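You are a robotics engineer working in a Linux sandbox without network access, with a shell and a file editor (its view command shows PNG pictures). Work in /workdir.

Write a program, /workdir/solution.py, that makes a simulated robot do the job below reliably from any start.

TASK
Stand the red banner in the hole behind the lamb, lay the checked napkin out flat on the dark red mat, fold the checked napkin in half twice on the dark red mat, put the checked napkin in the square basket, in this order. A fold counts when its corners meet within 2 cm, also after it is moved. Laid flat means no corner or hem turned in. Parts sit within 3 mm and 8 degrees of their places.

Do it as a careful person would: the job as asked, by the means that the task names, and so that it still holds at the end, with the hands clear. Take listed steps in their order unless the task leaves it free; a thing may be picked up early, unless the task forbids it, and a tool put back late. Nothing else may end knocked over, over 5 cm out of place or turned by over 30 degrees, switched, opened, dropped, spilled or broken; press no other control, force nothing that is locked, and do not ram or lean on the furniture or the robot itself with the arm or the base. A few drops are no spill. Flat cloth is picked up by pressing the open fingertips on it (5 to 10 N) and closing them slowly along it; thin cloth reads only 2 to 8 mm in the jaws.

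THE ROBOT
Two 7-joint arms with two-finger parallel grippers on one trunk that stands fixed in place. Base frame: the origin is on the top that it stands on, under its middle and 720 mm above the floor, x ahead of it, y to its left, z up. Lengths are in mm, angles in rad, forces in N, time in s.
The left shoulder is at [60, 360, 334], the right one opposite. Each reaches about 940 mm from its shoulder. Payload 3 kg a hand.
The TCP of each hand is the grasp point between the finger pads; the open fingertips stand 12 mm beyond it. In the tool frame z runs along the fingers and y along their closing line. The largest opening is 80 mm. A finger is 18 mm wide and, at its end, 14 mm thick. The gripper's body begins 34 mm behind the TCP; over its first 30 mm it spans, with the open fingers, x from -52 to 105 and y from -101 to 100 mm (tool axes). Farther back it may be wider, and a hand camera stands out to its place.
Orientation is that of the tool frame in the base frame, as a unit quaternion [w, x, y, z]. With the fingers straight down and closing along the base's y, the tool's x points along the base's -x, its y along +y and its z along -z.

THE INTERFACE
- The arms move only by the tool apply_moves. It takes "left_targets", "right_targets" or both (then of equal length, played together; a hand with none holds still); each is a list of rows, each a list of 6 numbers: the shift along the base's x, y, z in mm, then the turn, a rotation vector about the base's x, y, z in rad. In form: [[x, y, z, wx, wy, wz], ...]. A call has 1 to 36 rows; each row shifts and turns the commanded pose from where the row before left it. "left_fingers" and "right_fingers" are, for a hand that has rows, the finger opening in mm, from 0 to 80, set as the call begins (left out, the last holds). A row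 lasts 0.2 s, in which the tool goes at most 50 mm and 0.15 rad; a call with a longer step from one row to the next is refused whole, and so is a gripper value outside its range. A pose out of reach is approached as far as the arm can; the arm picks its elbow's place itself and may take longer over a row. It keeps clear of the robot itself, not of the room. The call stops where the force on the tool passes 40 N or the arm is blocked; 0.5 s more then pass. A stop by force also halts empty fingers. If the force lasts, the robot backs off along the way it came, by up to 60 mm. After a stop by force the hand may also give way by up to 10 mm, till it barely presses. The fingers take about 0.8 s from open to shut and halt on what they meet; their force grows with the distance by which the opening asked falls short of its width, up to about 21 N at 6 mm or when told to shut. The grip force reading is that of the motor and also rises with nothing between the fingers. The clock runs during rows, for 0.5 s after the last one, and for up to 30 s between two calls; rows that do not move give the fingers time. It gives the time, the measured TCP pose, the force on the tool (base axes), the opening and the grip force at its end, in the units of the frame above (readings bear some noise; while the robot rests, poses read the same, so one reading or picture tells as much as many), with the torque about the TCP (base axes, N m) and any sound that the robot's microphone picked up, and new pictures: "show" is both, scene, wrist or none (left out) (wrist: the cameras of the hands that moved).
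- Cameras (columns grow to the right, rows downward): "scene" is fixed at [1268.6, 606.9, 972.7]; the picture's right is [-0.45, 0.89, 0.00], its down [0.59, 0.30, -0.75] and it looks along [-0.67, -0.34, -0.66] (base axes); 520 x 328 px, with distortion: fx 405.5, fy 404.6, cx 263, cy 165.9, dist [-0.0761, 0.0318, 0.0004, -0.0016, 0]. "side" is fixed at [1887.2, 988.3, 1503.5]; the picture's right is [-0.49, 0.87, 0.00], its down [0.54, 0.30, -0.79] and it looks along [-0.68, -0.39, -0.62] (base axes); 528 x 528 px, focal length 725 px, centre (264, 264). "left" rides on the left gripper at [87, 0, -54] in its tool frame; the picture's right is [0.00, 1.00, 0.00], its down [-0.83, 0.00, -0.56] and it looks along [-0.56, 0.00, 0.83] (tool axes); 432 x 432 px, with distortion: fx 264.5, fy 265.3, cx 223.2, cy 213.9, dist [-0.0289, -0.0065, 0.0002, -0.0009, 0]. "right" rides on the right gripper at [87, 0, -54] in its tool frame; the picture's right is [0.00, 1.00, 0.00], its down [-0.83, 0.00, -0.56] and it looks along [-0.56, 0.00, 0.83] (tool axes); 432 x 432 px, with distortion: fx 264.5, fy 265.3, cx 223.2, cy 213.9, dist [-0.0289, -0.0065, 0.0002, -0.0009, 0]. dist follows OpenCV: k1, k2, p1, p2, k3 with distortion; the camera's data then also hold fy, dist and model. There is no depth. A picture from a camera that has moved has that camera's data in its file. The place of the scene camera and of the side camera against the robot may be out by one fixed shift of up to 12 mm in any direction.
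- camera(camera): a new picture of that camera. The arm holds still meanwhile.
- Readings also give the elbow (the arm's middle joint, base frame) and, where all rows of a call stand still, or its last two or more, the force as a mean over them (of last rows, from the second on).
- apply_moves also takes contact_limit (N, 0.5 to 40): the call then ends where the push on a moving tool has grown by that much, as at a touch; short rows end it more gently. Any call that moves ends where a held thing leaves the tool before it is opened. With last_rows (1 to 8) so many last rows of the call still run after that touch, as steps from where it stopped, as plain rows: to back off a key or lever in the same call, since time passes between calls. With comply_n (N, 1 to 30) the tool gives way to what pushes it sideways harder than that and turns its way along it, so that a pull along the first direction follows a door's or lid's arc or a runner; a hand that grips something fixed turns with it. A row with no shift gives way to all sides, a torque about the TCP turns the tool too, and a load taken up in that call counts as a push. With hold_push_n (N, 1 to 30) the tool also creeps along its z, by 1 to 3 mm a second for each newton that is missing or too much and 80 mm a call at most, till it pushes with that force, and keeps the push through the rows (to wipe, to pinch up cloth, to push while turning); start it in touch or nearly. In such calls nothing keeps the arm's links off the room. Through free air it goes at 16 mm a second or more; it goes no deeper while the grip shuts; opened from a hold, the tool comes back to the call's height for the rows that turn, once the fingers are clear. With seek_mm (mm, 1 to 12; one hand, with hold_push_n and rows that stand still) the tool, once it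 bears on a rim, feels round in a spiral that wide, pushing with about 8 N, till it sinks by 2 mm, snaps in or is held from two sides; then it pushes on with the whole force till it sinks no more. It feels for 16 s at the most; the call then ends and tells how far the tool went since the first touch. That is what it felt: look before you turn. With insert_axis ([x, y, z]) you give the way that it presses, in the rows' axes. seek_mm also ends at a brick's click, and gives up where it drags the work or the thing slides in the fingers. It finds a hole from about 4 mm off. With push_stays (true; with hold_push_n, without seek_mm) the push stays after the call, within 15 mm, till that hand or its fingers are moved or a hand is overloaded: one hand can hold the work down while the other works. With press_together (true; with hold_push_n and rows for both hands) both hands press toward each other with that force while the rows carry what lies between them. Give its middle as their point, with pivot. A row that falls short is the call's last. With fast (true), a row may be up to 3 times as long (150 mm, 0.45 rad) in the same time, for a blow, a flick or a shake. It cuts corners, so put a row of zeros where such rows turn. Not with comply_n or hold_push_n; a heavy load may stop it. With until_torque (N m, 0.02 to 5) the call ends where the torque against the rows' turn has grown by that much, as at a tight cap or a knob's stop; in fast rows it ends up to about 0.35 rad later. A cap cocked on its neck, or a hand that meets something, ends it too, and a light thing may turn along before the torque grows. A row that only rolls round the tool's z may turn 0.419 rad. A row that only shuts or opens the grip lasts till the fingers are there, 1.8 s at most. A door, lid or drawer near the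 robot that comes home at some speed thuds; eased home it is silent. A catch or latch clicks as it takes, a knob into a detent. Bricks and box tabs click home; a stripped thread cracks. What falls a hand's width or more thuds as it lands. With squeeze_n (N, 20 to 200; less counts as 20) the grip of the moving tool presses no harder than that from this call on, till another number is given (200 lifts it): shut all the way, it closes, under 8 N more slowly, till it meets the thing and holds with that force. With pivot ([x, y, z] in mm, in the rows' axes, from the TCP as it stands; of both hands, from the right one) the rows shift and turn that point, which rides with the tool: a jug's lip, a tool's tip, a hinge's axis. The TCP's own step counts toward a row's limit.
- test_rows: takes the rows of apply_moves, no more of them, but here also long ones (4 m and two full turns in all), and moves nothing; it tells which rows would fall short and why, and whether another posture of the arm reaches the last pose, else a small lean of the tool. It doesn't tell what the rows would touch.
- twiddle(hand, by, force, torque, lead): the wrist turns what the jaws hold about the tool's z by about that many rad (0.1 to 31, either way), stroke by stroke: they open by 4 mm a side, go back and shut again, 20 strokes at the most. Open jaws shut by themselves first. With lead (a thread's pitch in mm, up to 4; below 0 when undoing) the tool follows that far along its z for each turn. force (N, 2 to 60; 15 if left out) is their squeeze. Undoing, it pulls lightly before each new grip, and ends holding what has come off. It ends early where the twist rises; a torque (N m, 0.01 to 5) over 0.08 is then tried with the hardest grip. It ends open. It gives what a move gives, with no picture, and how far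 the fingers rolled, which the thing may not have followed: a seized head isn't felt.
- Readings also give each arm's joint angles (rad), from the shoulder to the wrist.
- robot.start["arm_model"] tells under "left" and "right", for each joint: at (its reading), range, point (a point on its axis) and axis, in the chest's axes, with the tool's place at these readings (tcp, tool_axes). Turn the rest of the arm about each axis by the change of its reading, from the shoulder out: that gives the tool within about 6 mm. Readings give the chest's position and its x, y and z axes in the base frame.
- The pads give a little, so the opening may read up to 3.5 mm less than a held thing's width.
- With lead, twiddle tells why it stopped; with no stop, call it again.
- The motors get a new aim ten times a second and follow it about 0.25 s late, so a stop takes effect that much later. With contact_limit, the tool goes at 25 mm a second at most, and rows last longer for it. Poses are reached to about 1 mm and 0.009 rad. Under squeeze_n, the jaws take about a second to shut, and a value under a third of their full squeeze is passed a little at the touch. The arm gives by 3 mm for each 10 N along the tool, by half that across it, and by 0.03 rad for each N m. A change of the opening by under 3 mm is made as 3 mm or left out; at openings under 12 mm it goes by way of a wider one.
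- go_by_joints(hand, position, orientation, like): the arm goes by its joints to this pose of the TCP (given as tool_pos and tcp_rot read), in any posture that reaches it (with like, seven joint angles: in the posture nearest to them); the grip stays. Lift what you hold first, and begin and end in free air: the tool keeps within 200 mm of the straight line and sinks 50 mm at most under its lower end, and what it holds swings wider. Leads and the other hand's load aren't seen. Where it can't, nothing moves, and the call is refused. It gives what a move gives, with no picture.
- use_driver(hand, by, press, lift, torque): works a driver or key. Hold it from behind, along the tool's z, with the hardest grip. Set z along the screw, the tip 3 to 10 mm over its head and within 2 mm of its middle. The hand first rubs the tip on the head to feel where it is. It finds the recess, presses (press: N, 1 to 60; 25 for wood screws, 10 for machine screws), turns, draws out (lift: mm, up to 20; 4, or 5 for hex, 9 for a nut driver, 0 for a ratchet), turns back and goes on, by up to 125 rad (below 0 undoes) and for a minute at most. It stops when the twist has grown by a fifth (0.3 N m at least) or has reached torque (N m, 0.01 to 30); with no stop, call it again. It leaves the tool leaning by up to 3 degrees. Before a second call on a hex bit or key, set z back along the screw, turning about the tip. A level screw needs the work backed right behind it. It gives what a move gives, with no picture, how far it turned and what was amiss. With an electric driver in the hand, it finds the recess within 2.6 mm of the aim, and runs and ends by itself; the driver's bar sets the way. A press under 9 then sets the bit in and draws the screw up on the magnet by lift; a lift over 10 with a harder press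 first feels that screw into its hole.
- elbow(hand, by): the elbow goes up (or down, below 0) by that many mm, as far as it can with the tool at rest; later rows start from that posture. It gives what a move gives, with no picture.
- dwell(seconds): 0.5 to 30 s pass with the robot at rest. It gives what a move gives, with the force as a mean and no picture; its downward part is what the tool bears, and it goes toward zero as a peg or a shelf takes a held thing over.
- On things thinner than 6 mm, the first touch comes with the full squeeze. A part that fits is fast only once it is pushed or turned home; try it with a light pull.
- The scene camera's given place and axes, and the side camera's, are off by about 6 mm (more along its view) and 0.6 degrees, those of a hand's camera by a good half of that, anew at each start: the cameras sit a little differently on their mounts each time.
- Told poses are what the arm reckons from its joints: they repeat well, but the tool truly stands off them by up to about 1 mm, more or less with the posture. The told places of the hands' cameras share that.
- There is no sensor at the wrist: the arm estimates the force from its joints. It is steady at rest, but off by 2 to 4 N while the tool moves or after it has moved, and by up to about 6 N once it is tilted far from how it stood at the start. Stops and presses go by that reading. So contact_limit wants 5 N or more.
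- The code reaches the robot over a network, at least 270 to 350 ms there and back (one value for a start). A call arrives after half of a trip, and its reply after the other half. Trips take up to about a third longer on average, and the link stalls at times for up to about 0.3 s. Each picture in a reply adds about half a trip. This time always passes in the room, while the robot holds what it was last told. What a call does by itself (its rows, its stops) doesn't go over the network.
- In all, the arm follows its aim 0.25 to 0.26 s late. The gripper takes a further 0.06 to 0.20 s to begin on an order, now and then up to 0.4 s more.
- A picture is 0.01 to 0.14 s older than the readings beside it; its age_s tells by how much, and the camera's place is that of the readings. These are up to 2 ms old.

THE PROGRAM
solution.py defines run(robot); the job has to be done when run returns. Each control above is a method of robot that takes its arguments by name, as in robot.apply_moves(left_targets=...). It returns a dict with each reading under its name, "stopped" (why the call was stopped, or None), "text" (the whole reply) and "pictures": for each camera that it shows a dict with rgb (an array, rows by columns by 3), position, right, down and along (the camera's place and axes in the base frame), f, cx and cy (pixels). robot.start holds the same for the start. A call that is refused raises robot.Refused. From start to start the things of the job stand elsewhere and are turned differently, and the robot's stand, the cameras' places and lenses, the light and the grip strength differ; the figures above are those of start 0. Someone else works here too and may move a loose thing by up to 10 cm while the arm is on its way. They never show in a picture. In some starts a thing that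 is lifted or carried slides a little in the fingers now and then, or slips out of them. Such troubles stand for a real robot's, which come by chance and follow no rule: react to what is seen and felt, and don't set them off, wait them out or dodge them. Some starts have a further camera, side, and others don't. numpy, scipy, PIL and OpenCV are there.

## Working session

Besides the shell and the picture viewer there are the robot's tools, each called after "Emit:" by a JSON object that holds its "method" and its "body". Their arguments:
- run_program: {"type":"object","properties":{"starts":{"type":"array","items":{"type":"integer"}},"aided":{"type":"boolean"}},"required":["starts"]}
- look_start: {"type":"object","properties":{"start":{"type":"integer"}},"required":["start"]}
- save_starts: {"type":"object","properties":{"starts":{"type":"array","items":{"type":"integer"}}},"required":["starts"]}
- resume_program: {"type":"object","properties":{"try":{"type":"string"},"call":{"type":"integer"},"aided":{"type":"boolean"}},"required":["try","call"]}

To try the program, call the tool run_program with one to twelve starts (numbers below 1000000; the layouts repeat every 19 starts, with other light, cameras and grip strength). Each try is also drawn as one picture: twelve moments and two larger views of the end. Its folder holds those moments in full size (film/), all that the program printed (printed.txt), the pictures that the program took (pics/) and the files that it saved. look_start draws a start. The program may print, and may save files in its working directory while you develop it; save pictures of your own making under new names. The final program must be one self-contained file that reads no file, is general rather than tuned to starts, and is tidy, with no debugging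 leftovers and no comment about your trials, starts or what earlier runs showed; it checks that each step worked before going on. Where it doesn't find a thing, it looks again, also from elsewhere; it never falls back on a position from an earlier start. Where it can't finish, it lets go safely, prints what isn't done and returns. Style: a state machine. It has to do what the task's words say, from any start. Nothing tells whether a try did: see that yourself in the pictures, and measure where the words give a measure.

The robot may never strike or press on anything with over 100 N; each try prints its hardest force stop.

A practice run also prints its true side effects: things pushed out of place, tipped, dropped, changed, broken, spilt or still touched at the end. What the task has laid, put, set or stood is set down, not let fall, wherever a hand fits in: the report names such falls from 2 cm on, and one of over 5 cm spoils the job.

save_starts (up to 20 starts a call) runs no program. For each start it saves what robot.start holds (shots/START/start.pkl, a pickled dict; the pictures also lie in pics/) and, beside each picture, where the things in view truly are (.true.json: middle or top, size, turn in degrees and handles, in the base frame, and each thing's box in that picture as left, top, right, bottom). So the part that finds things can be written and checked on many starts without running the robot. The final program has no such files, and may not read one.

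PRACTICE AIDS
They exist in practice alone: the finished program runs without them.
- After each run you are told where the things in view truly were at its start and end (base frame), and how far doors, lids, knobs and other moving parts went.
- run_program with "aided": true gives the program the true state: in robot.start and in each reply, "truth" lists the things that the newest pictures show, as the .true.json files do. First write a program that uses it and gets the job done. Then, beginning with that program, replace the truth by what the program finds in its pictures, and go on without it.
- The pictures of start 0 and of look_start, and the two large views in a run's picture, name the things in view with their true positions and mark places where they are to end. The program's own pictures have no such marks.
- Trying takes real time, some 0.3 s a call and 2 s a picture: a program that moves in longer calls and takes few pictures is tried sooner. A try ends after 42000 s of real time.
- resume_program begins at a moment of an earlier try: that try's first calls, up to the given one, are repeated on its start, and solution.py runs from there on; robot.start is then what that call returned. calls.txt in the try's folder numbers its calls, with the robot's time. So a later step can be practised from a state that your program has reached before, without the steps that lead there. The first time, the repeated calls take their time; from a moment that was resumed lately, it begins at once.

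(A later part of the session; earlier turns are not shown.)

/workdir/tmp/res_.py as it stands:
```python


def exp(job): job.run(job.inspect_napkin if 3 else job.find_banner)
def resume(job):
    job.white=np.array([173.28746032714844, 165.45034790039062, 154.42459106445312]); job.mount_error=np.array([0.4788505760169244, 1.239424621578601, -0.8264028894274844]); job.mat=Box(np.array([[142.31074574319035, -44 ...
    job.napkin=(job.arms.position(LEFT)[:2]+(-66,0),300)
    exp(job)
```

View /workdir/tmp/m.png

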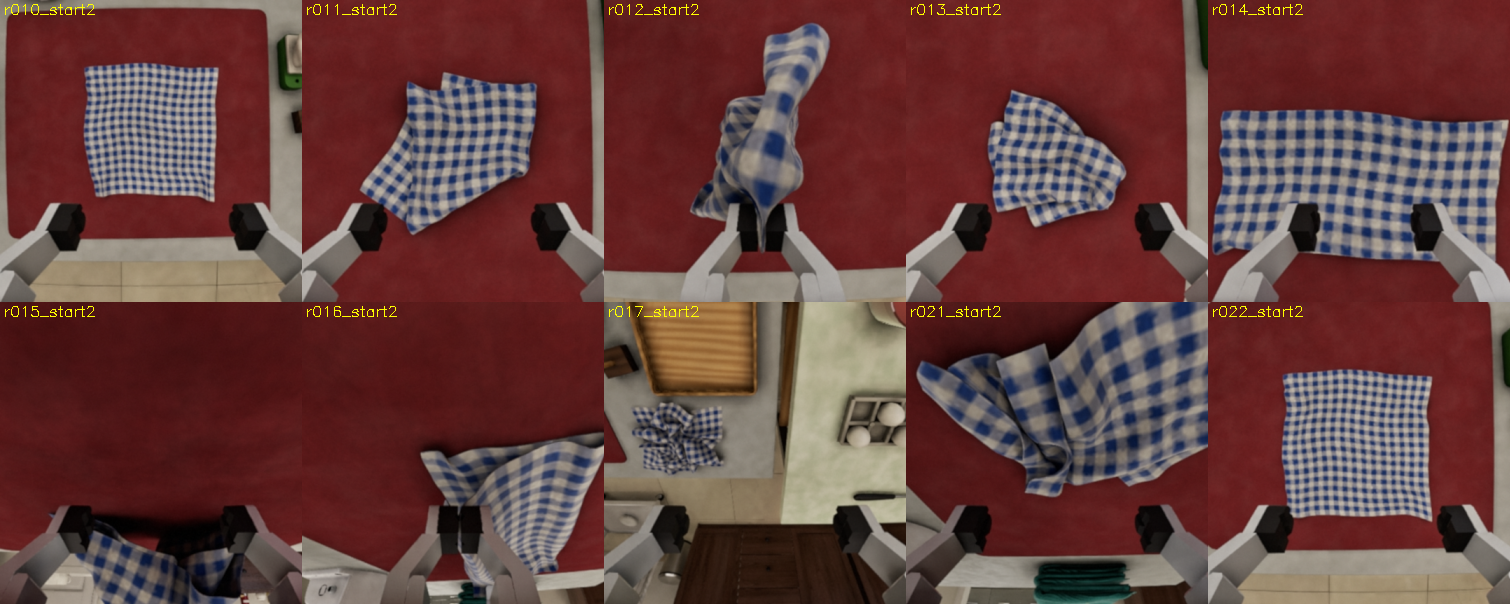

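```bash
cd /workdir && cat src/a_core.py && cat src/c_cloth.py
```

```text
"""Stand the banner behind the lamb, spread the napkin, fold it twice and put it in the basket.

A state machine: each state looks, acts, checks the outcome and names the next state.
All looking is done with the left hand's camera. Lengths are in mm, angles in degrees.
"""
from collections import Counter
from contextlib import suppress
from itertools import combinations

import cv2
import numpy as np
from scipy import ndimage
from scipy.spatial.transform import Rotation

LEFT, RIGHT = 'left', 'right'
BOTH = (LEFT, RIGHT)
UP = np.array([0.0, 0.0, 1.0])

# The robot
SHOULDER = {LEFT: np.array([60.0, 360.0]), RIGHT: np.array([60.0, -360.0])}
CAMERA_IN_TOOL = np.array([87.0, 0.0, -54.0])
CAMERA_TILT = 34.0                        # between the camera's view and the fingers
PADS_IN_TOOL = np.array([1.2, 0.0, 1.7])  # midway between the open pads' outlines
PADS_APART = 89.0
RIGHT_REST = np.array([480.0, -480.0, 300.0])
TRAVEL_Z = 200.0                          # the fingers clear everything on the table

# The things
MAT_SIZE, MAT_TOP = (520.0, 600.0), 4.0
BASKET_SIDE, BASKET_RIM = 220.0, 30.0
HOLE_RADIUS, HOLE_TOP, HOLE_DEPTH = 4.6, 22.0, 17.0
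POLE_RADIUS, POLE_LENGTH = 4.0, 131.0     # from the foot to the middle of the ball
BALL_RADIUS, BALL_HEIGHT = 5.0, 138.0
CROSS_OUT, CROSS_HEIGHT = 20.0, 111.0     # the flag's cross, out from under the ball
BLOCK_TOP, BLOCK_LEAN = 24.0, 3.5         # in its block the banner leans toward its flag
GRIP_BELOW_BALL, POLE_PITCH = 18.0, 20.0  # how the hand holds the pole
NAPKIN_SIDE, CLOTH = 300.0, 1.3


class Setback(Exception):
    """A step did not work as planned; the state machine decides how to go on."""


class Slipped(Setback):
    """The robot stopped because something left the fingers."""


# ---------------------------------------------------------------- geometry

def norm(v):
    return float(np.linalg.norm(v))


def unit(v):
    return np.asarray(v, float) / max(norm(v), 1e-9)


def at(p, z):
    """The point above or below p at height z."""
    return np.array([p[0], p[1], z], float)


def heading(angle):
    return np.array([np.cos(np.radians(angle)), np.sin(np.radians(angle))])


def bearing(v):
    return float(np.degrees(np.arctan2(v[1], v[0])))


def nearest_turn(angle, near, period=360.0):
    return (angle - near + period / 2) % period - period / 2 + near


def angle_between(a, b):
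    return float(np.degrees(np.arccos(np.clip(unit(a) @ unit(b), -1, 1))))


def turn_onto(a, b):
    """The smallest rotation that takes direction a to direction b."""
    axis = unit(np.cross(a, b))
    return Rotation.from_rotvec(axis * np.radians(angle_between(a, b))).as_matrix()


def tool(yaw=0.0, pitch=0.0, roll=0.0):
    """Fingers down and closing across the yaw's heading; pitch leans the wrist along it."""
    turn = Rotation.from_euler('ZYX', [yaw, pitch, roll], degrees=True).as_matrix()
    return turn @ np.diag([-1.0, 1.0, -1.0])


# ---------------------------------------------------------------- arms

class Arms:
    """Moves the hands through absolute poses and keeps the latest readings."""

    MAX_ROWS, MAX_TURN = 36, 0.13

    def __init__(self, robot):
        self.robot = robot
        self.reply = robot.start
        self.aim = {}
        self.forget_aims(BOTH)

    def forget_aims(self, hands):
        self.aim.update({h: (self.position(h), self.rotation(h)) for h in hands})

    def position(self, hand):
        return np.array(self.reply[hand + '_tool_pos'], float)

    def rotation(self, hand):
        w, x, y, z = self.reply[hand + '_tcp_rot']
        return Rotation.from_quat([x, y, z, w]).as_matrix()

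    def opening(self, hand):
        return float(self.reply[hand + '_gripper_width'])

    def force(self, hand):
        return np.array(self.reply[hand + '_wrist_force'], float)

    def send(self, rows, fingers=None, **options):
        """One call of rows for each hand; raises Setback if it ends early."""
        for hand in rows:
            options[hand + '_targets'] = [[float(x) for x in row] for row in rows[hand]]
            if fingers is not None:
                options[hand + '_fingers'] = float(fingers)
        try:
            self.reply = self.robot.apply_moves(**options)
        except self.robot.Refused as refusal:
            self.forget_aims(rows)
            raise Setback(f'a move was refused: {refusal}') from None
        if self.reply['stopped']:
            self.forget_aims(rows)
            kind = Slipped if 'left the tool' in self.reply['stopped'] else Setback
            raise kind(self.reply['stopped'].split(';')[0])

    def follow(self, paths, step=45.0, fingers=None, picture=False, slack=12.0):
        """Lead each hand through its (position, rotation) waypoints; None keeps the last one.

        step is the length of a row: one number, or one for each waypoint.
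        """
        aim = {h: self.aim[h] for h in paths}
        rows = {h: [] for h in paths}
        legs = list(zip(*paths.values()))
        for leg, length in zip(legs, np.broadcast_to(step, len(legs))):
            change = {}
            for hand, (p, r) in zip(paths, leg):
                p0, r0 = aim[hand]
                aim[hand] = (p0 if p is None else np.array(p, float), r0 if r is None else r)
                turn = Rotation.from_matrix(aim[hand][1] @ r0.T).as_rotvec()
                change[hand] = np.r_[aim[hand][0] - p0, turn]
            need = max(max(norm(c[:3]) / length, norm(c[3:]) / self.MAX_TURN) for c in change.values())
            count = max(1, int(np.ceil(need)))
            for hand in paths:
                rows[hand] += [change[hand] / count] * count
        total = len(next(iter(rows.values())))
        for first in range(0, total, self.MAX_ROWS):
            last = first + self.MAX_ROWS
            options = {'show': 'wrist'} if picture and last >= total else {}
            self.send({h: r[first:last] for h, r in rows.items()}, None if first else fingers, **options)
        self.aim.update(aim)
        for hand, (p, r) in aim.items():
            askew = Rotation.from_matrix(r @ self.rotation(hand).T).magnitude()
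            if norm(p - self.position(hand)) > slack or askew > 0.1:
                self.forget_aims(paths)
                raise Setback(f'the {hand} hand fell short of its aim')

    def go(self, hand, position=None, rotation=None, **options):
        self.follow({hand: [(position, rotation)]}, **options)

    def shift(self, shifts, **options):
        self.follow({h: [(self.aim[h][0] + d, None)] for h, d in shifts.items()}, **options)

    def rise(self, hands, z, **options):
        """Bring those of the hands that are lower straight up to z."""
        low = [h for h in hands if self.aim[h][0][2] < z - 1]
        if low:
            self.follow({h: [(at(self.aim[h][0], z), None)] for h in low}, **options)

    def travel(self, hand, position, rotation, **options):
        """Go to a pose over the top of everything on the table."""
        here = self.aim[hand][0]
        self.follow({hand: [(at(here, max(here[2], TRAVEL_Z)), None),
                            (at(position, max(position[2], TRAVEL_Z)), rotation),
                            (position, None), (None, None)]}, **options)

    def set_fingers(self, hands, opening):
        self.send({h: [np.zeros(6)] for h in hands}, opening)

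    def close_along(self, shifts, opening):
        """Shut the fingers in steps while each hand shifts, as when one fingertip is to stand still."""
        steps = int(np.ceil(opening / 12))
        for left in np.linspace(opening, 0, steps + 1)[1:]:
            with suppress(Slipped):
                self.follow({h: [(self.aim[h][0] + d / steps, None), (None, None)] for h, d in shifts.items()},
                            fingers=left)


# ---------------------------------------------------------------- the napkin's shape

def left_of(direction):
    return np.array([-direction[1], direction[0]])


class Corner:
    """A corner of an outline, with the directions of the hems that leave it."""

    def __init__(self, outline, index):
        self.index = index
        ahead, behind = (outline[(index + sign * np.arange(6, 32)) % len(outline)] for sign in (1, -1))
        self.ahead, self.behind = (unit(arm[13:].mean(0) - arm[:13].mean(0)) for arm in (ahead, behind))
        self.angle = (bearing(self.behind) - bearing(self.ahead)) % 360
        lines = np.c_[self.ahead, -self.behind]
        meet = ahead.mean(0) + self.ahead * np.linalg.lstsq(lines, behind.mean(0) - ahead.mean(0), rcond=None)[0][0]
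        self.point = meet if norm(meet - outline[index]) < 7 else outline[index]


class Napkin:
    """The napkin's outline from above: anticlockwise points, a millimetre apart."""

    def __init__(self, outline, whole):
        self.whole = whole
        smooth = ndimage.gaussian_filter1d(outline, 2.0, axis=0, mode='wrap')
        loop = np.r_[smooth, smooth[:1]]
        run = np.r_[0, np.cumsum(np.linalg.norm(np.diff(loop, axis=0), axis=1))]
        self.outline = np.stack([np.interp(np.arange(run[-1]), run, c) for c in loop.T], 1)
        self.area = area(self.outline)
        self.box = Box(self.outline)

    def corners(self):
        ahead, behind = (np.roll(self.outline, shift, 0) - self.outline for shift in (-20, 20))
        angle = np.degrees(np.arctan2(*behind.T[::-1]) - np.arctan2(*ahead.T[::-1])) % 360
        sharpest = angle == ndimage.minimum_filter1d(angle, 41, mode='wrap')
        return [Corner(self.outline, i) for i in np.flatnonzero(sharpest & (angle < 130))]

    def corner_toward(self, direction):
        return Corner(self.outline, int(np.argmax(self.outline @ direction)))

    def stretch(self, first, second):
        """The outline from one corner on to another."""
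        count = (second.index - first.index) % len(self.outline) + 1
        return np.roll(self.outline, -first.index, 0)[:count]

    def side(self, facing):
        """The side whose outward bearing is nearest to facing, a multiple of 90 degrees."""
        return Side(self, *(self.corner_toward(heading(self.box.yaw + facing + turn)) for turn in (-45, 45)))

    def sides(self):
        return [self.side(facing) for facing in (0, 90, 180, 270)]


class Side:
    """The part of a napkin's outline between two of its corners."""

    def __init__(self, napkin, first, second):
        self.first, self.second = first, second
        self.points = napkin.stretch(first, second)
        self.length = norm(second.point - first.point)
        self.along = unit(second.point - first.point)
        self.bend = float(np.abs((self.points - first.point) @ left_of(self.along)).max())

    def point(self, run):
        """The outline's point that lies so far along from the first corner."""
        return self.points[np.argmin(np.abs((self.points - self.first.point) @ self.along - run))]

    def grip(self, run, span, inset):
        """The middle and the direction of two fingertips, span apart, set in from the outline."""
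        a, b = self.point(run - span / 2), self.point(run + span / 2)
        return (a + b) / 2 + inset * left_of(unit(b - a)), unit(b - a)


def find_napkin(view, ground, z, half=340, cell=1.0):
    """The napkin, or None. On the ground's warm colour all of it shows, elsewhere its blue checks do."""
    plan = Plan(view, at(view.origin, z), half, cell)
    r, _, b = channels(plan.rgb)
    on_ground = plan.within(ground.corners(-10))
    checks = plan.closed(is_blue(plan.rgb) & plan.seen, 22)
    cloth = plan.opened(np.where(on_ground, (b > 0.8 * r) & plan.seen, checks), 5)
    for outline in plan.outlines(cloth)[:4]:
        inside = plan.within(outline)
        if area(outline) > 5000 and checks[inside].mean() > 0.6 and np.percentile(r[inside], 85) > 0.5:
            rim = ndimage.binary_dilation(inside, iterations=3)
            return Napkin(outline, whole=bool(plan.seen[rim].all()))
    return None
```

```bash
cd /workdir && cat src/d_job.py && cat dev/log.py && cat mk.sh && cat dev/res.py
```

```text
# ---------------------------------------------------------------- the job

class Job:
    """The state machine. Each state is a method that returns the next state, or None at the end."""

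    STEPS = ('stand the banner in the hole behind the lamb', 'lay the napkin out flat on the mat',
             'fold the napkin in half', 'fold the napkin in half again', 'put the napkin in the basket')
    VISITS = {'survey': 2, 'find_banner': 6, 'take_banner': 5, 'plant_banner': 5, 'inspect_napkin': 14}

    def __init__(self, robot):
        self.arms = Arms(robot)
        self.white = None
        self.mount_error = np.zeros(3)
        self.mat = self.basket = self.hole = self.ball = self.flag = self.napkin = None
        self.steps_done = 0
        self.visits = Counter()

    def run(self, state=None):
        state = state or self.survey
        while state:
            name = state.__name__
            self.visits[name] += 1
            if self.visits[name] > self.VISITS.get(name, 3):
                print(f'Giving up: {name} does not succeed.')
                break
            try:
                state = state()
            except Setback as setback:
                print(f'{name}: {setback}')
                self.let_go()
                state = self.survey if name == 'survey' else self.inspect_napkin if self.steps_done else self.find_banner
        self.let_go()
        for step in self.STEPS[self.steps_done:]:
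            print(f'Not done: {step}.')

    def let_go(self):
        try:
            self.arms.set_fingers(BOTH, 50)
            self.arms.rise(BOTH, TRAVEL_Z)
        except Setback as setback:
            print(f'while letting go: {setback}')

    # ---- looking

    def view(self):
        return View(self.arms.reply, self.white, self.mount_error)

    def look_from(self, camera, yaw, pitch):
        rotation = tool(yaw, pitch)
        self.arms.travel(LEFT, camera - rotation @ CAMERA_IN_TOOL, rotation, fingers=80, picture=True)
        return self.view()

    def look_down(self, place, height, yaw=0.0, pitch=CAMERA_TILT):
        return self.look_from(at(place, height), yaw, pitch)

    def look_aslant(self, point, distance, yaw):
        tilt = np.radians(CAMERA_TILT)
        return self.look_from(point + distance * at(-np.sin(tilt) * heading(yaw), np.cos(tilt)), yaw, 0)

    def search(self, what, find, first=None):
        """Look over the table from one place after another until find succeeds."""
        middle = -150.0 if self.mat is None else self.mat.centre[1]
        places = [(440, middle + 480), (540, middle + 380), (420, middle + 250), (440, middle), (400, middle + 600)]
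        for place in ([] if first is None else [first]) + places:
            found = find(self.look_down(place, 520))
            if found is not None:
                return found
        raise Setback(f'{what} is not to be seen')

    def rest_right_arm(self):
        if norm(self.arms.aim[RIGHT][0] - RIGHT_REST) > 20:
            self.arms.travel(RIGHT, RIGHT_REST, tool())

    def survey(self):
        """Learn the light, the mat's place and how the camera sits on the hand."""
        self.rest_right_arm()
        self.white = np.ones(3)
        self.white = self.search('the table', table_colour)
        mat = find_mat(self.view()) or self.search('the mat', find_mat)
        place = np.array([mat.centre[0], mat.corners()[:, 1].max() - MAT_SIZE[1] / 2])
        for aside in (80, 20, -40):
            error = find_mount_error(self.look_down(place + (-20, aside), 220))
            if error is not None:
                self.mount_error = self.mount_error + error
                break
        else:
            raise Setback('the finger pads do not show against the mat')
        for height in (520, 570):
            self.mat = find_mat(self.look_down(place + (0, 40), height))
            if self.mat and np.abs(self.mat.size - MAT_SIZE).max() < 40:
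                return self.find_banner
            place = self.mat.centre if self.mat else place
        raise Setback('the mat does not show whole')

    # ---- the banner

    def outward(self, place):
        return bearing(place[:2] - SHOULDER[LEFT])

    def locate_hole(self, lamb):
        for turn, out in ((0, 50), (-40, 90), (30, 20)):
            yaw = self.outward(lamb)
            hole = find_hole(self.look_down(lamb[:2] + out * heading(yaw), 290, yaw + turn))
            if hole is not None:
                return hole
        raise Setback('the hole behind the lamb is not to be seen')

    def locate_upright_banner(self, place):
        """The ball and the flag's bearing of a banner that stands at about this place, or None."""
        views = []
        for turn in (20, -50, -90, 55):
            views.append(self.look_near(at(place, CROSS_HEIGHT), self.outward(place) + turn))
            ball = find_ball(views, place)
            flag = None if ball is None else find_flag(views, ball)
            if flag is not None:
                return ball, flag
        return None

    def look_near(self, point, yaw):
        return self.look_from(point + at(-90 * heading(yaw), 180), yaw, 15)

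    def find_banner(self):
        lamb = self.search('the lamb', find_lamb)
        block = find_block(self.view())
        if block is None:
            block = self.search("the banner's block", find_block)
        self.hole = self.locate_hole(lamb)
        found = self.locate_upright_banner(block)
        if found is None:
            raise Setback('the banner does not stand in its block')
        self.ball, self.flag = found
        return self.take_banner

    def take_banner(self):
        """Grip the pole just under its ball, the flag between the fingers, and draw it out."""
        arms = self.arms
        yaw = nearest_turn(self.flag, self.outward(self.ball) - 45, 180)
        axis = unit(at(np.tan(np.radians(BLOCK_LEAN)) * heading(self.flag), 1))
        rotation = turn_onto(UP, axis) @ tool(yaw, POLE_PITCH)
        arms.travel(LEFT, self.ball + 40 * axis, rotation, fingers=44, picture=True)
        view = self.view()
        spots = yellow_spots(view, self.ball, self.ball[2], 6)
        if not spots:
            raise Setback('the banner is no longer where it was')
        ball = view.on_level(spots[0], self.ball[2])
        arms.follow({LEFT: [(ball - GRIP_BELOW_BALL * axis, None), (None, None)]}, step=15, picture=True)
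        view = self.view()
        seen = find_held_ball(view)
        if seen is None or norm(seen - view.pixel(ball)) > 25:
            raise Setback('the banner is not between the fingers')
        arms.set_fingers([LEFT], 0)
        if not 5 < arms.opening(LEFT) < 12:
            raise Setback('the fingers did not close on the pole')
        arms.shift({LEFT: 60 * axis}, step=10)
        return self.plant_banner

    def plant_banner(self):
        """Bring the pole's foot over the hole by sight and lower it until it bears."""
        arms = self.arms
        rotation = tool(self.outward(self.hole), POLE_PITCH)
        hover = at(self.hole, HOLE_TOP + POLE_LENGTH - GRIP_BELOW_BALL + 42)
        arms.follow({LEFT: [(hover + 6 * UP, rotation), (hover, None), (None, None)]}, step=30, picture=True)
        for _ in range(6):
            view = self.view()
            pole, hole = find_held_pole(view), find_hole(view)
            if pole is None or hole is None:
                raise Setback('the pole or the hole does not show')
            self.hole = hole
            foot, axis = pole
            if angle_between(axis, UP) > 3 or norm((hole - foot)[:2]) > 8:
                turn = turn_onto(axis, UP)
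                arms.follow({LEFT: [(hole + 42 * UP + turn @ (view.tool_position - foot), turn @ view.tool_rotation),
                                    (None, None)]}, step=15, picture=True)
                continue
            arms.shift({LEFT: hole + 5 * UP - foot}, step=10)
            sunk = self.lower_until_touch(HOLE_DEPTH + 9) - 5
            if sunk > HOLE_DEPTH - 6:
                arms.shift({LEFT: 2 * UP})
                arms.set_fingers([LEFT], 44)
                arms.shift({LEFT: 60 * UP}, step=15)
                return self.check_banner
            arms.follow({LEFT: [(view.tool_position, None), (None, None)]}, step=10, picture=True)
        raise Setback('the pole does not go into the hole')

    def lower_until_touch(self, depth):
        """Lower the left hand slowly until it meets something; returns how far it went."""
        top = self.arms.position(LEFT)[2]
        try:
            self.arms.send({LEFT: [[0, 0, -depth / 30, 0, 0, 0]] * 30}, contact_limit=7)
        except Setback:
            pass
        position, rotation = self.arms.aim[LEFT]
        self.arms.aim[LEFT] = (at(position, self.arms.position(LEFT)[2]), rotation)
        return top - self.arms.position(LEFT)[2]

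    def check_banner(self):
        found = self.locate_upright_banner(self.hole)
        if found is None or angle_between(found[0] - self.hole + HOLE_DEPTH * UP, UP) > 8:
            raise Setback('the banner does not stand in the hole')
        self.ball = found[0]
        self.steps_done = 1
        return self.inspect_napkin

    # ---- the napkin

    def locate_napkin(self):
        def from_afar(view):
            return find_napkin(view, self.mat, MAT_TOP, 440, 2)

        napkin = self.napkin
        for attempt in range(4):
            if napkin is None:
                napkin = self.search('the napkin', from_afar)
            place, size = (napkin.box.centre, norm(napkin.box.size)) if isinstance(napkin, Napkin) else napkin
            height = np.clip(0.9 * size + 60 * attempt, 290, 480)
            view = self.look_down(np.minimum(place, (620, 1e9)), height, 0, 18)
            napkin = find_napkin(view, self.mat, MAT_TOP + CLOTH)
            if napkin and napkin.whole and norm(napkin.box.centre - place) < 90:
                return napkin
        raise Setback('the napkin does not show whole')

    def work_place(self):
        """Where on the mat both arms reach well."""
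        x, y = self.mat.centre
        return np.array([np.clip(450, x - 70, x + 70), np.clip(-60, y - 90, y + 30)])

    def inspect_napkin(self):
        self.rest_right_arm()
        napkin = self.napkin = self.locate_napkin()
        short, long = np.sort(napkin.box.size)
        share = napkin.area / NAPKIN_SIDE ** 2
        if not self.mat.holds(napkin.outline, 30):
            self.steps_done = 1
            return self.fetch_napkin
        if share > 0.93 and all(s.length > 280 and s.bend < 16 for s in napkin.sides()):
            self.steps_done = 2
            return self.fold_once
        if self.steps_done >= 2 and 0.46 < share < 0.54 and short < 175 and 285 < long < 325:
            self.steps_done = 3
            return self.fold_again
        if self.steps_done >= 3 and 0.21 < share < 0.3 and long < 180:
            self.steps_done = 4
            return self.carry_to_basket
        self.steps_done = 1
        return self.spread_napkin

    def press(self, poses, level, opening, depth=2.0):
        """Set the open fingertips of one or both hands on cloth whose top lies at that level."""
        arms, contact = self.arms, {}
        for hand, (place, rotation) in poses.items():
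            tips = np.array([[x, y, 12] for x in (-9, 9) for y in (-opening / 2 - 14, opening / 2 + 14)])
            contact[hand] = at(place, level + 0.3 - (tips @ rotation[2]).min())
            arms.travel(hand, at(place, TRAVEL_Z), rotation, fingers=opening)
        arms.follow({h: [(p + 40 * UP, None)] * 3 for h, p in contact.items()})
        arms.forget_aims(poses)
        arms.follow({h: [(p + above * UP, poses[h][1]) for above in (8, 3, -depth, -depth)] for h, p in contact.items()},
                    step=[16, 2.5, 0.8, 1], picture=True)

    def pinch(self, hands):
        """Shut the fingers along the cloth and check that they hold some."""
        tremor = [[0.02 * (-1) ** i, 0, 0, 0, 0, 0] for i in range(6)]
        try:
            self.arms.send({h: tremor for h in hands}, 0)
        except Slipped:
            self.arms.set_fingers(hands, 0)

    def check_holding(self, hands):
        for hand in hands:
            if self.arms.opening(hand) < 0.9:
                raise Setback(f'the {hand} hand holds no cloth')

    def fetch_napkin(self):
        """Draw the napkin onto the mat by one corner, which opens the hems that trail."""
        arms, opening = self.arms, 50
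        corner = self.napkin.corner_toward(heading(-45))
        place = corner.point + 38 * corner.ahead + 20 * corner.behind
        self.press({LEFT: (place, tool(nearest_turn(bearing(corner.ahead) - 90, -30, 180)))}, CLOTH, opening)
        self.pinch([LEFT])
        arms.rise([LEFT], 50, step=10)
        self.check_holding([LEFT])
        y = self.mat.centre[1]
        arms.follow({LEFT: [((640, y + 200, 50), None), ((520, y + 20, 50), tool(-30)),
                            ((370, y - 90, 45), tool(-50)), ((380, y - 83, 22), None)]}, step=25)
        arms.set_fingers([LEFT], 30)
        self.napkin = (np.array([480, y + 50]), 450)
        return self.inspect_napkin

    def spread_napkin(self):
        """Lift the napkin by the two corners of one hem and draw it out over the mat."""
        arms, napkin, opening = self.arms, self.napkin, 36
        corners = [c for c in napkin.corners() if 55 < c.angle < 125]
        hems = [Side(napkin, a, b) for a in corners for b in corners if a is not b]
        hems = [h for h in hems if 275 < h.length < 312 and len(h.points) < 320]
        if not hems:
            raise Setback('no hem lies open')
        hem = min(hems, key=lambda h: abs(len(h.points) - NAPKIN_SIDE) + abs(h.length - NAPKIN_SIDE) - 10 * h.along[1])
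        inset = opening / 2 + 9
        grips = [hem.grip(run, opening, 11) for run in (inset, hem.length - inset)]
        if hem.along @ (-0.2, 1) > 0:
            grips.reverse()
        across = unit(grips[0][0] - grips[1][0])
        yaw = bearing(across) - 90
        self.press({h: (p, tool(nearest_turn(bearing(d) - 90, yaw, 180))) for h, (p, d) in zip(BOTH, grips)},
                   MAT_TOP + CLOTH, opening)
        half = NAPKIN_SIDE / 2 - inset - opening / 2
        slide = at(across, 0) * (norm(grips[0][0] - grips[1][0]) / 2 - half)
        arms.shift({LEFT: -slide, RIGHT: slide}, step=4)
        self.pinch(BOTH)
        arms.rise(BOTH, 60, step=15)
        self.check_holding(BOTH)
        x, y = self.work_place()

        def lead(waypoints, **options):
            arms.follow({h: [((x + ahead, y + sign * (half + wider), z), tool()) for ahead, z, wider in waypoints]
                         for h, sign in zip(BOTH, (1, -1))}, **options)

        lead([(-30, 250, 0), (-170, 350, 0)], step=25)
        self.check_holding(BOTH)
        lead([(-170, 312, 0), (-120, 262, 0), (70, 85, 0), (140, 35, 0)], step=20)
        lead([(146, 28, 0), (146, 20, -8), (146, 16, -8)], step=[4, 3, 0.8])
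        arms.set_fingers(BOTH, opening)
        lead([(146, 16, opening / 2), (146, 80, opening / 2)], step=[4, 20])
        self.napkin = (np.array([x + 5, y]), 425)
        return self.inspect_napkin

    def fold_once(self):
        """Lift the napkin by the middles of two opposite hems and lay it down doubled."""
        arms, opening = self.arms, 54
        sides = self.napkin.side(180), self.napkin.side(0)
        grips = [side.grip(side.length / 2, opening + 14, 12) for side in sides]
        self.press({h: (p, tool(nearest_turn(bearing(d) - 90, 0, 180))) for h, (p, d) in zip(BOTH, grips)},
                   MAT_TOP + CLOTH, opening)
        self.pinch(BOTH)
        arms.rise(BOTH, 60, step=15)
        self.check_holding(BOTH)
        half = norm(grips[0][0] - grips[1][0]) / 2 + 1
        x, y = self.work_place() + (0, 120)

        def lead(waypoints, **options):
            arms.follow({h: [((x + sign * half, y - ahead, z), tool()) for ahead, z in waypoints]
                         for h, sign in zip(BOTH, (-1, 1))}, **options)

        arms.rise(BOTH, 175, step=20)
        lead([(0, 175)] * 5, step=20)
        self.check_holding(BOTH)
        lead([(0, 148), (20, 132), (140, 32), (170, 24)], step=12)
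        arms.set_fingers(BOTH, 40)
        lead([(195, 30), (200, 80)], step=[6, 20])
        self.napkin = (np.array([x, y - 110]), 370)
        return self.inspect_napkin

    def fold_again(self):
        """Lift the strip by the middles of its long sides and lay it down doubled."""
        arms, opening = self.arms, 56
        sides = self.napkin.side(90), self.napkin.side(270)
        grips = [side.grip(side.length / 2, opening + 14, inset) for side, inset in zip(sides, (10, 17))]
        self.press({h: (p, tool(bearing(d) + 90, -16)) for h, (p, d) in zip(BOTH, grips)}, MAT_TOP + CLOTH, opening)
        self.pinch(BOTH)
        arms.rise(BOTH, 60, step=15)
        self.check_holding(BOTH)
        half = norm(grips[0][0] - grips[1][0]) / 2
        x, y = self.work_place() + (-70, 15)

        def lead(waypoints, **options):
            arms.follow({h: [((x + ahead, y + sign * half, z), tool(-90 * sign, -16)) for ahead, z in waypoints]
                         for h, sign in zip(BOTH, (1, -1))}, **options)

        arms.rise(BOTH, 175, step=20)
        lead([(0, 175)] * 4, step=20)
        self.check_holding(BOTH)
        lead([(0, 148), (20, 132), (140, 34), (170, 27)], step=12)
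        arms.set_fingers(BOTH, 40)
        lead([(195, 33), (200, 80)], step=[6, 20])
        arms.shift({LEFT: (0, 40, 120), RIGHT: (0, -40, 120)})
        self.napkin = (np.array([x + 110, y]), 220)
        return self.inspect_napkin

    def carry_to_basket(self):
        """Take the napkin by the middle of its last crease and lay it down in the basket."""
        arms, opening = self.arms, 48
        self.basket = self.search('the basket', find_basket)
        crease = self.napkin.side(0)
        place, _ = crease.grip(crease.length / 2 + 10, 30, 36 - opening / 2)
        inward = left_of(crease.along)
        self.press({LEFT: (place, tool(bearing(crease.along) - 180))}, 7, opening, depth=0.5)
        for left in (36, 24, 12, 0):
            arms.follow({LEFT: [(arms.aim[LEFT][0] + at(6 * inward, 0), None), (None, None)]}, fingers=left)
        self.pinch([LEFT])
        arms.follow({LEFT: [(at(place + 30 * inward, 60), None), (at(place + 110 * inward, 190), None)]}, step=15)
        self.check_holding([LEFT])
        x, y = self.basket.centre - (88, 0)
        leaning = tool(-90, 0, -22)
        arms.follow({LEFT: [((450, place[1] + 50, 320), tool(-90)), ((420, y, 320), leaning), ((x, y, 200), None)]})
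        self.check_holding([LEFT])
        arms.follow({LEFT: [((x, y, 150), None), ((x + 20, y, 130), None), ((x + 120, y, 38), tool(-90, 0, -15)),
                            ((x + 138, y, 28), tool(-90, 0, -8))]}, step=12)
        arms.set_fingers([LEFT], 30)
        arms.follow({LEFT: [((x + 152, y, 40), tool(-90)), ((x + 165, y, 100), None)]}, step=[6, 20])
        return self.check_basket

    def check_basket(self):
        view = self.look_down(self.basket.centre, 300, 0, 18)
        self.napkin = find_napkin(view, self.basket, 8)
        self.steps_done = 5
        return None


def run(robot):
    Job(robot).run()


# ======== development only
import pickle, traceback, time
_F = open('log.txt', 'w')
def LOG(*a): print(*a, file=_F, flush=True)
TR = {}; KEEP = []; STATE = ['']; NCALL = [0]
def _nap():
    t = TR.get('checked napkin')
    if not t: return ''
    C = np.array(t['own_corners']); d = lambda i, j: norm(C[i] - C[j])
    return 'nap %s top%d open%.2f d01,23,03,12,02,13=%s' % (' '.join('%d,%d,%d' % tuple(p) for p in C), t['top_z'], t['lies_open'], [round(d(*k)) for k in ((0,1),(2,3),(0,3),(1,2),(0,2),(1,3))])
def _short():
    t = TR.get('checked napkin')
    if not t: return ''
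    C = np.array(t['own_corners']); D = sorted(round(norm(C[i] - C[j])) for i, j in combinations(range(4), 2))
    return '%.2f%s' % (t['lies_open'], '/%d' % D[-1] if D[-1] < 80 else '/%d,%d' % (D[0], D[1]) if D[1] < 60 else '')
_send = Arms.send
def send(self, rows, fingers=None, **o):
    if DEV.get('pics') and STATE[0] in DEV['pics']: o['show'] = 'both'
    before = self.reply
    try: _send(self, rows, fingers, **o)
    finally:
        Q = self.reply; NCALL[0] += 1
        LOG('  #%d t%.0f' % (NCALL[0], Q['t']), ' | '.join('%s %s F%s w%.1f' % (h[0], Q[h + '_tool_pos'], [round(f) for f in Q[h + '_wrist_force']], Q[h + '_gripper_width']) for h in rows), Q['stopped'] or '', *[l for l in Q['text'].split('\n') if 'sound' in l or 'short' in l])
        if Q is not before and Q.get('pictures'):
            for t in Q.get('truth') or []:
                if 'centre' in t and t['name'] in ('checked napkin', 'easter banner', 'plaster lamb', 'square basket', 'banner block', 'dark red mat'):
                    old = TR.get(t['name']); TR[t['name']] = t
                    if t['name'] == 'checked napkin':
                        if not old or old['own_corners'] != t['own_corners']: LOG('     ', _nap())
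                    elif not old or norm(np.subtract(old['centre'], t['centre'])) > 1.5: LOG('     ', t['name'], t['centre'], t['yaw'], t['tilt'], t['foot_top_z'])
            q = dict(Q); q['pictures'] = {k: v for k, v in Q['pictures'].items() if k == LEFT}; KEEP.append((NCALL[0], STATE[0], q))
Arms.send = send
class Stop(BaseException): pass
TRACE = []
def _wrap(name):
    f = getattr(Job, name)
    def g(self):
        if name in DEV.get('stop', ()) and self.visits[name] >= DEV['stop'][name]: raise Stop
        STATE[0] = name; LOG('==', name, 'after call', NCALL[0])
        pickle.dump({k: v for k, v in vars(self).items() if k in ('white', 'mount_error', 'hole', 'ball', 'steps_done')} | {'mat': self.mat and self.mat.corners()}, open('state.pkl', 'wb'))
        try: return f(self)
        finally:
            if name in ('inspect_napkin', 'check_basket') and isinstance(self.napkin, Napkin):
                n = self.napkin; LOG('   seen share %.3f' % (n.area / 9e4), 'box', n.box.size.round(), 'sides', [(round(s.length), round(s.bend), round(s.first.angle)) for s in n.sides()], 'corners', [s.first.point.round().tolist() for s in n.sides()])
                TRACE.append('[%s]' % _short())
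            else: TRACE.append(name[:10])
    g.__name__ = name; setattr(Job, name, g)
for _n in [n for n in vars(Job) if n.split('_')[0] in ('survey', 'find', 'take', 'plant', 'inspect', 'fetch', 'spread', 'fold', 'carry', 'raise', 'shake') or n in ('check_banner', 'check_basket')]: _wrap(_n)
def run(robot):
    job = Job(robot); t0 = time.time()
    try:
        if 'resume' in DEV: DEV['resume'](job)
        else: job.run()
    except Stop: pass
    except Exception: print(traceback.format_exc()[-900:])
    print(*TRACE, 't=%.0f' % job.arms.reply['t'], 'real %.0f' % (time.time() - t0))
    pickle.dump((job.white, job.mount_error, job.mat and job.mat.corners(), KEEP), open('keep.pkl', 'wb'))
#!/bin/sh
# mk.sh 'DEV dict' [extra files]
cd /workdir; D="$1"; shift; { cat src/[a-z]_*.py; for f in "$@"; do cat $f; done; echo; echo "DEV = $D"; cat dev/log.py; } > solution.py; python3 -m py_compile solution.py
# res.py RUN START steps_done 'DEV extras' [files]: builds a solution that resumes with exp(job) (default: run from inspect_napkin)
import sys,pickle,subprocess,numpy as np
run,start,done=map(int,sys.argv[1:4]); w,e,mat,_=pickle.load(open('/workdir/runs/%03d_start%d/keep.pkl'%(run,start),'rb'))
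open('/workdir/tmp/res_.py','w').write(f'''

def exp(job): job.run(job.inspect_napkin if {done} else job.find_banner)
def resume(job):
    job.white=np.array({w.tolist()}); job.mount_error=np.array({e.tolist()}); job.mat=Box(np.array({mat.tolist()})); job.steps_done={done}
    job.napkin=(job.arms.position(LEFT)[:2]+(-66,0),300)
    exp(job)
''')
subprocess.run(['/workdir/mk.sh',"{'resume':resume,%s}"%sys.argv[4],'tmp/res_.py']+sys.argv[5:])
```

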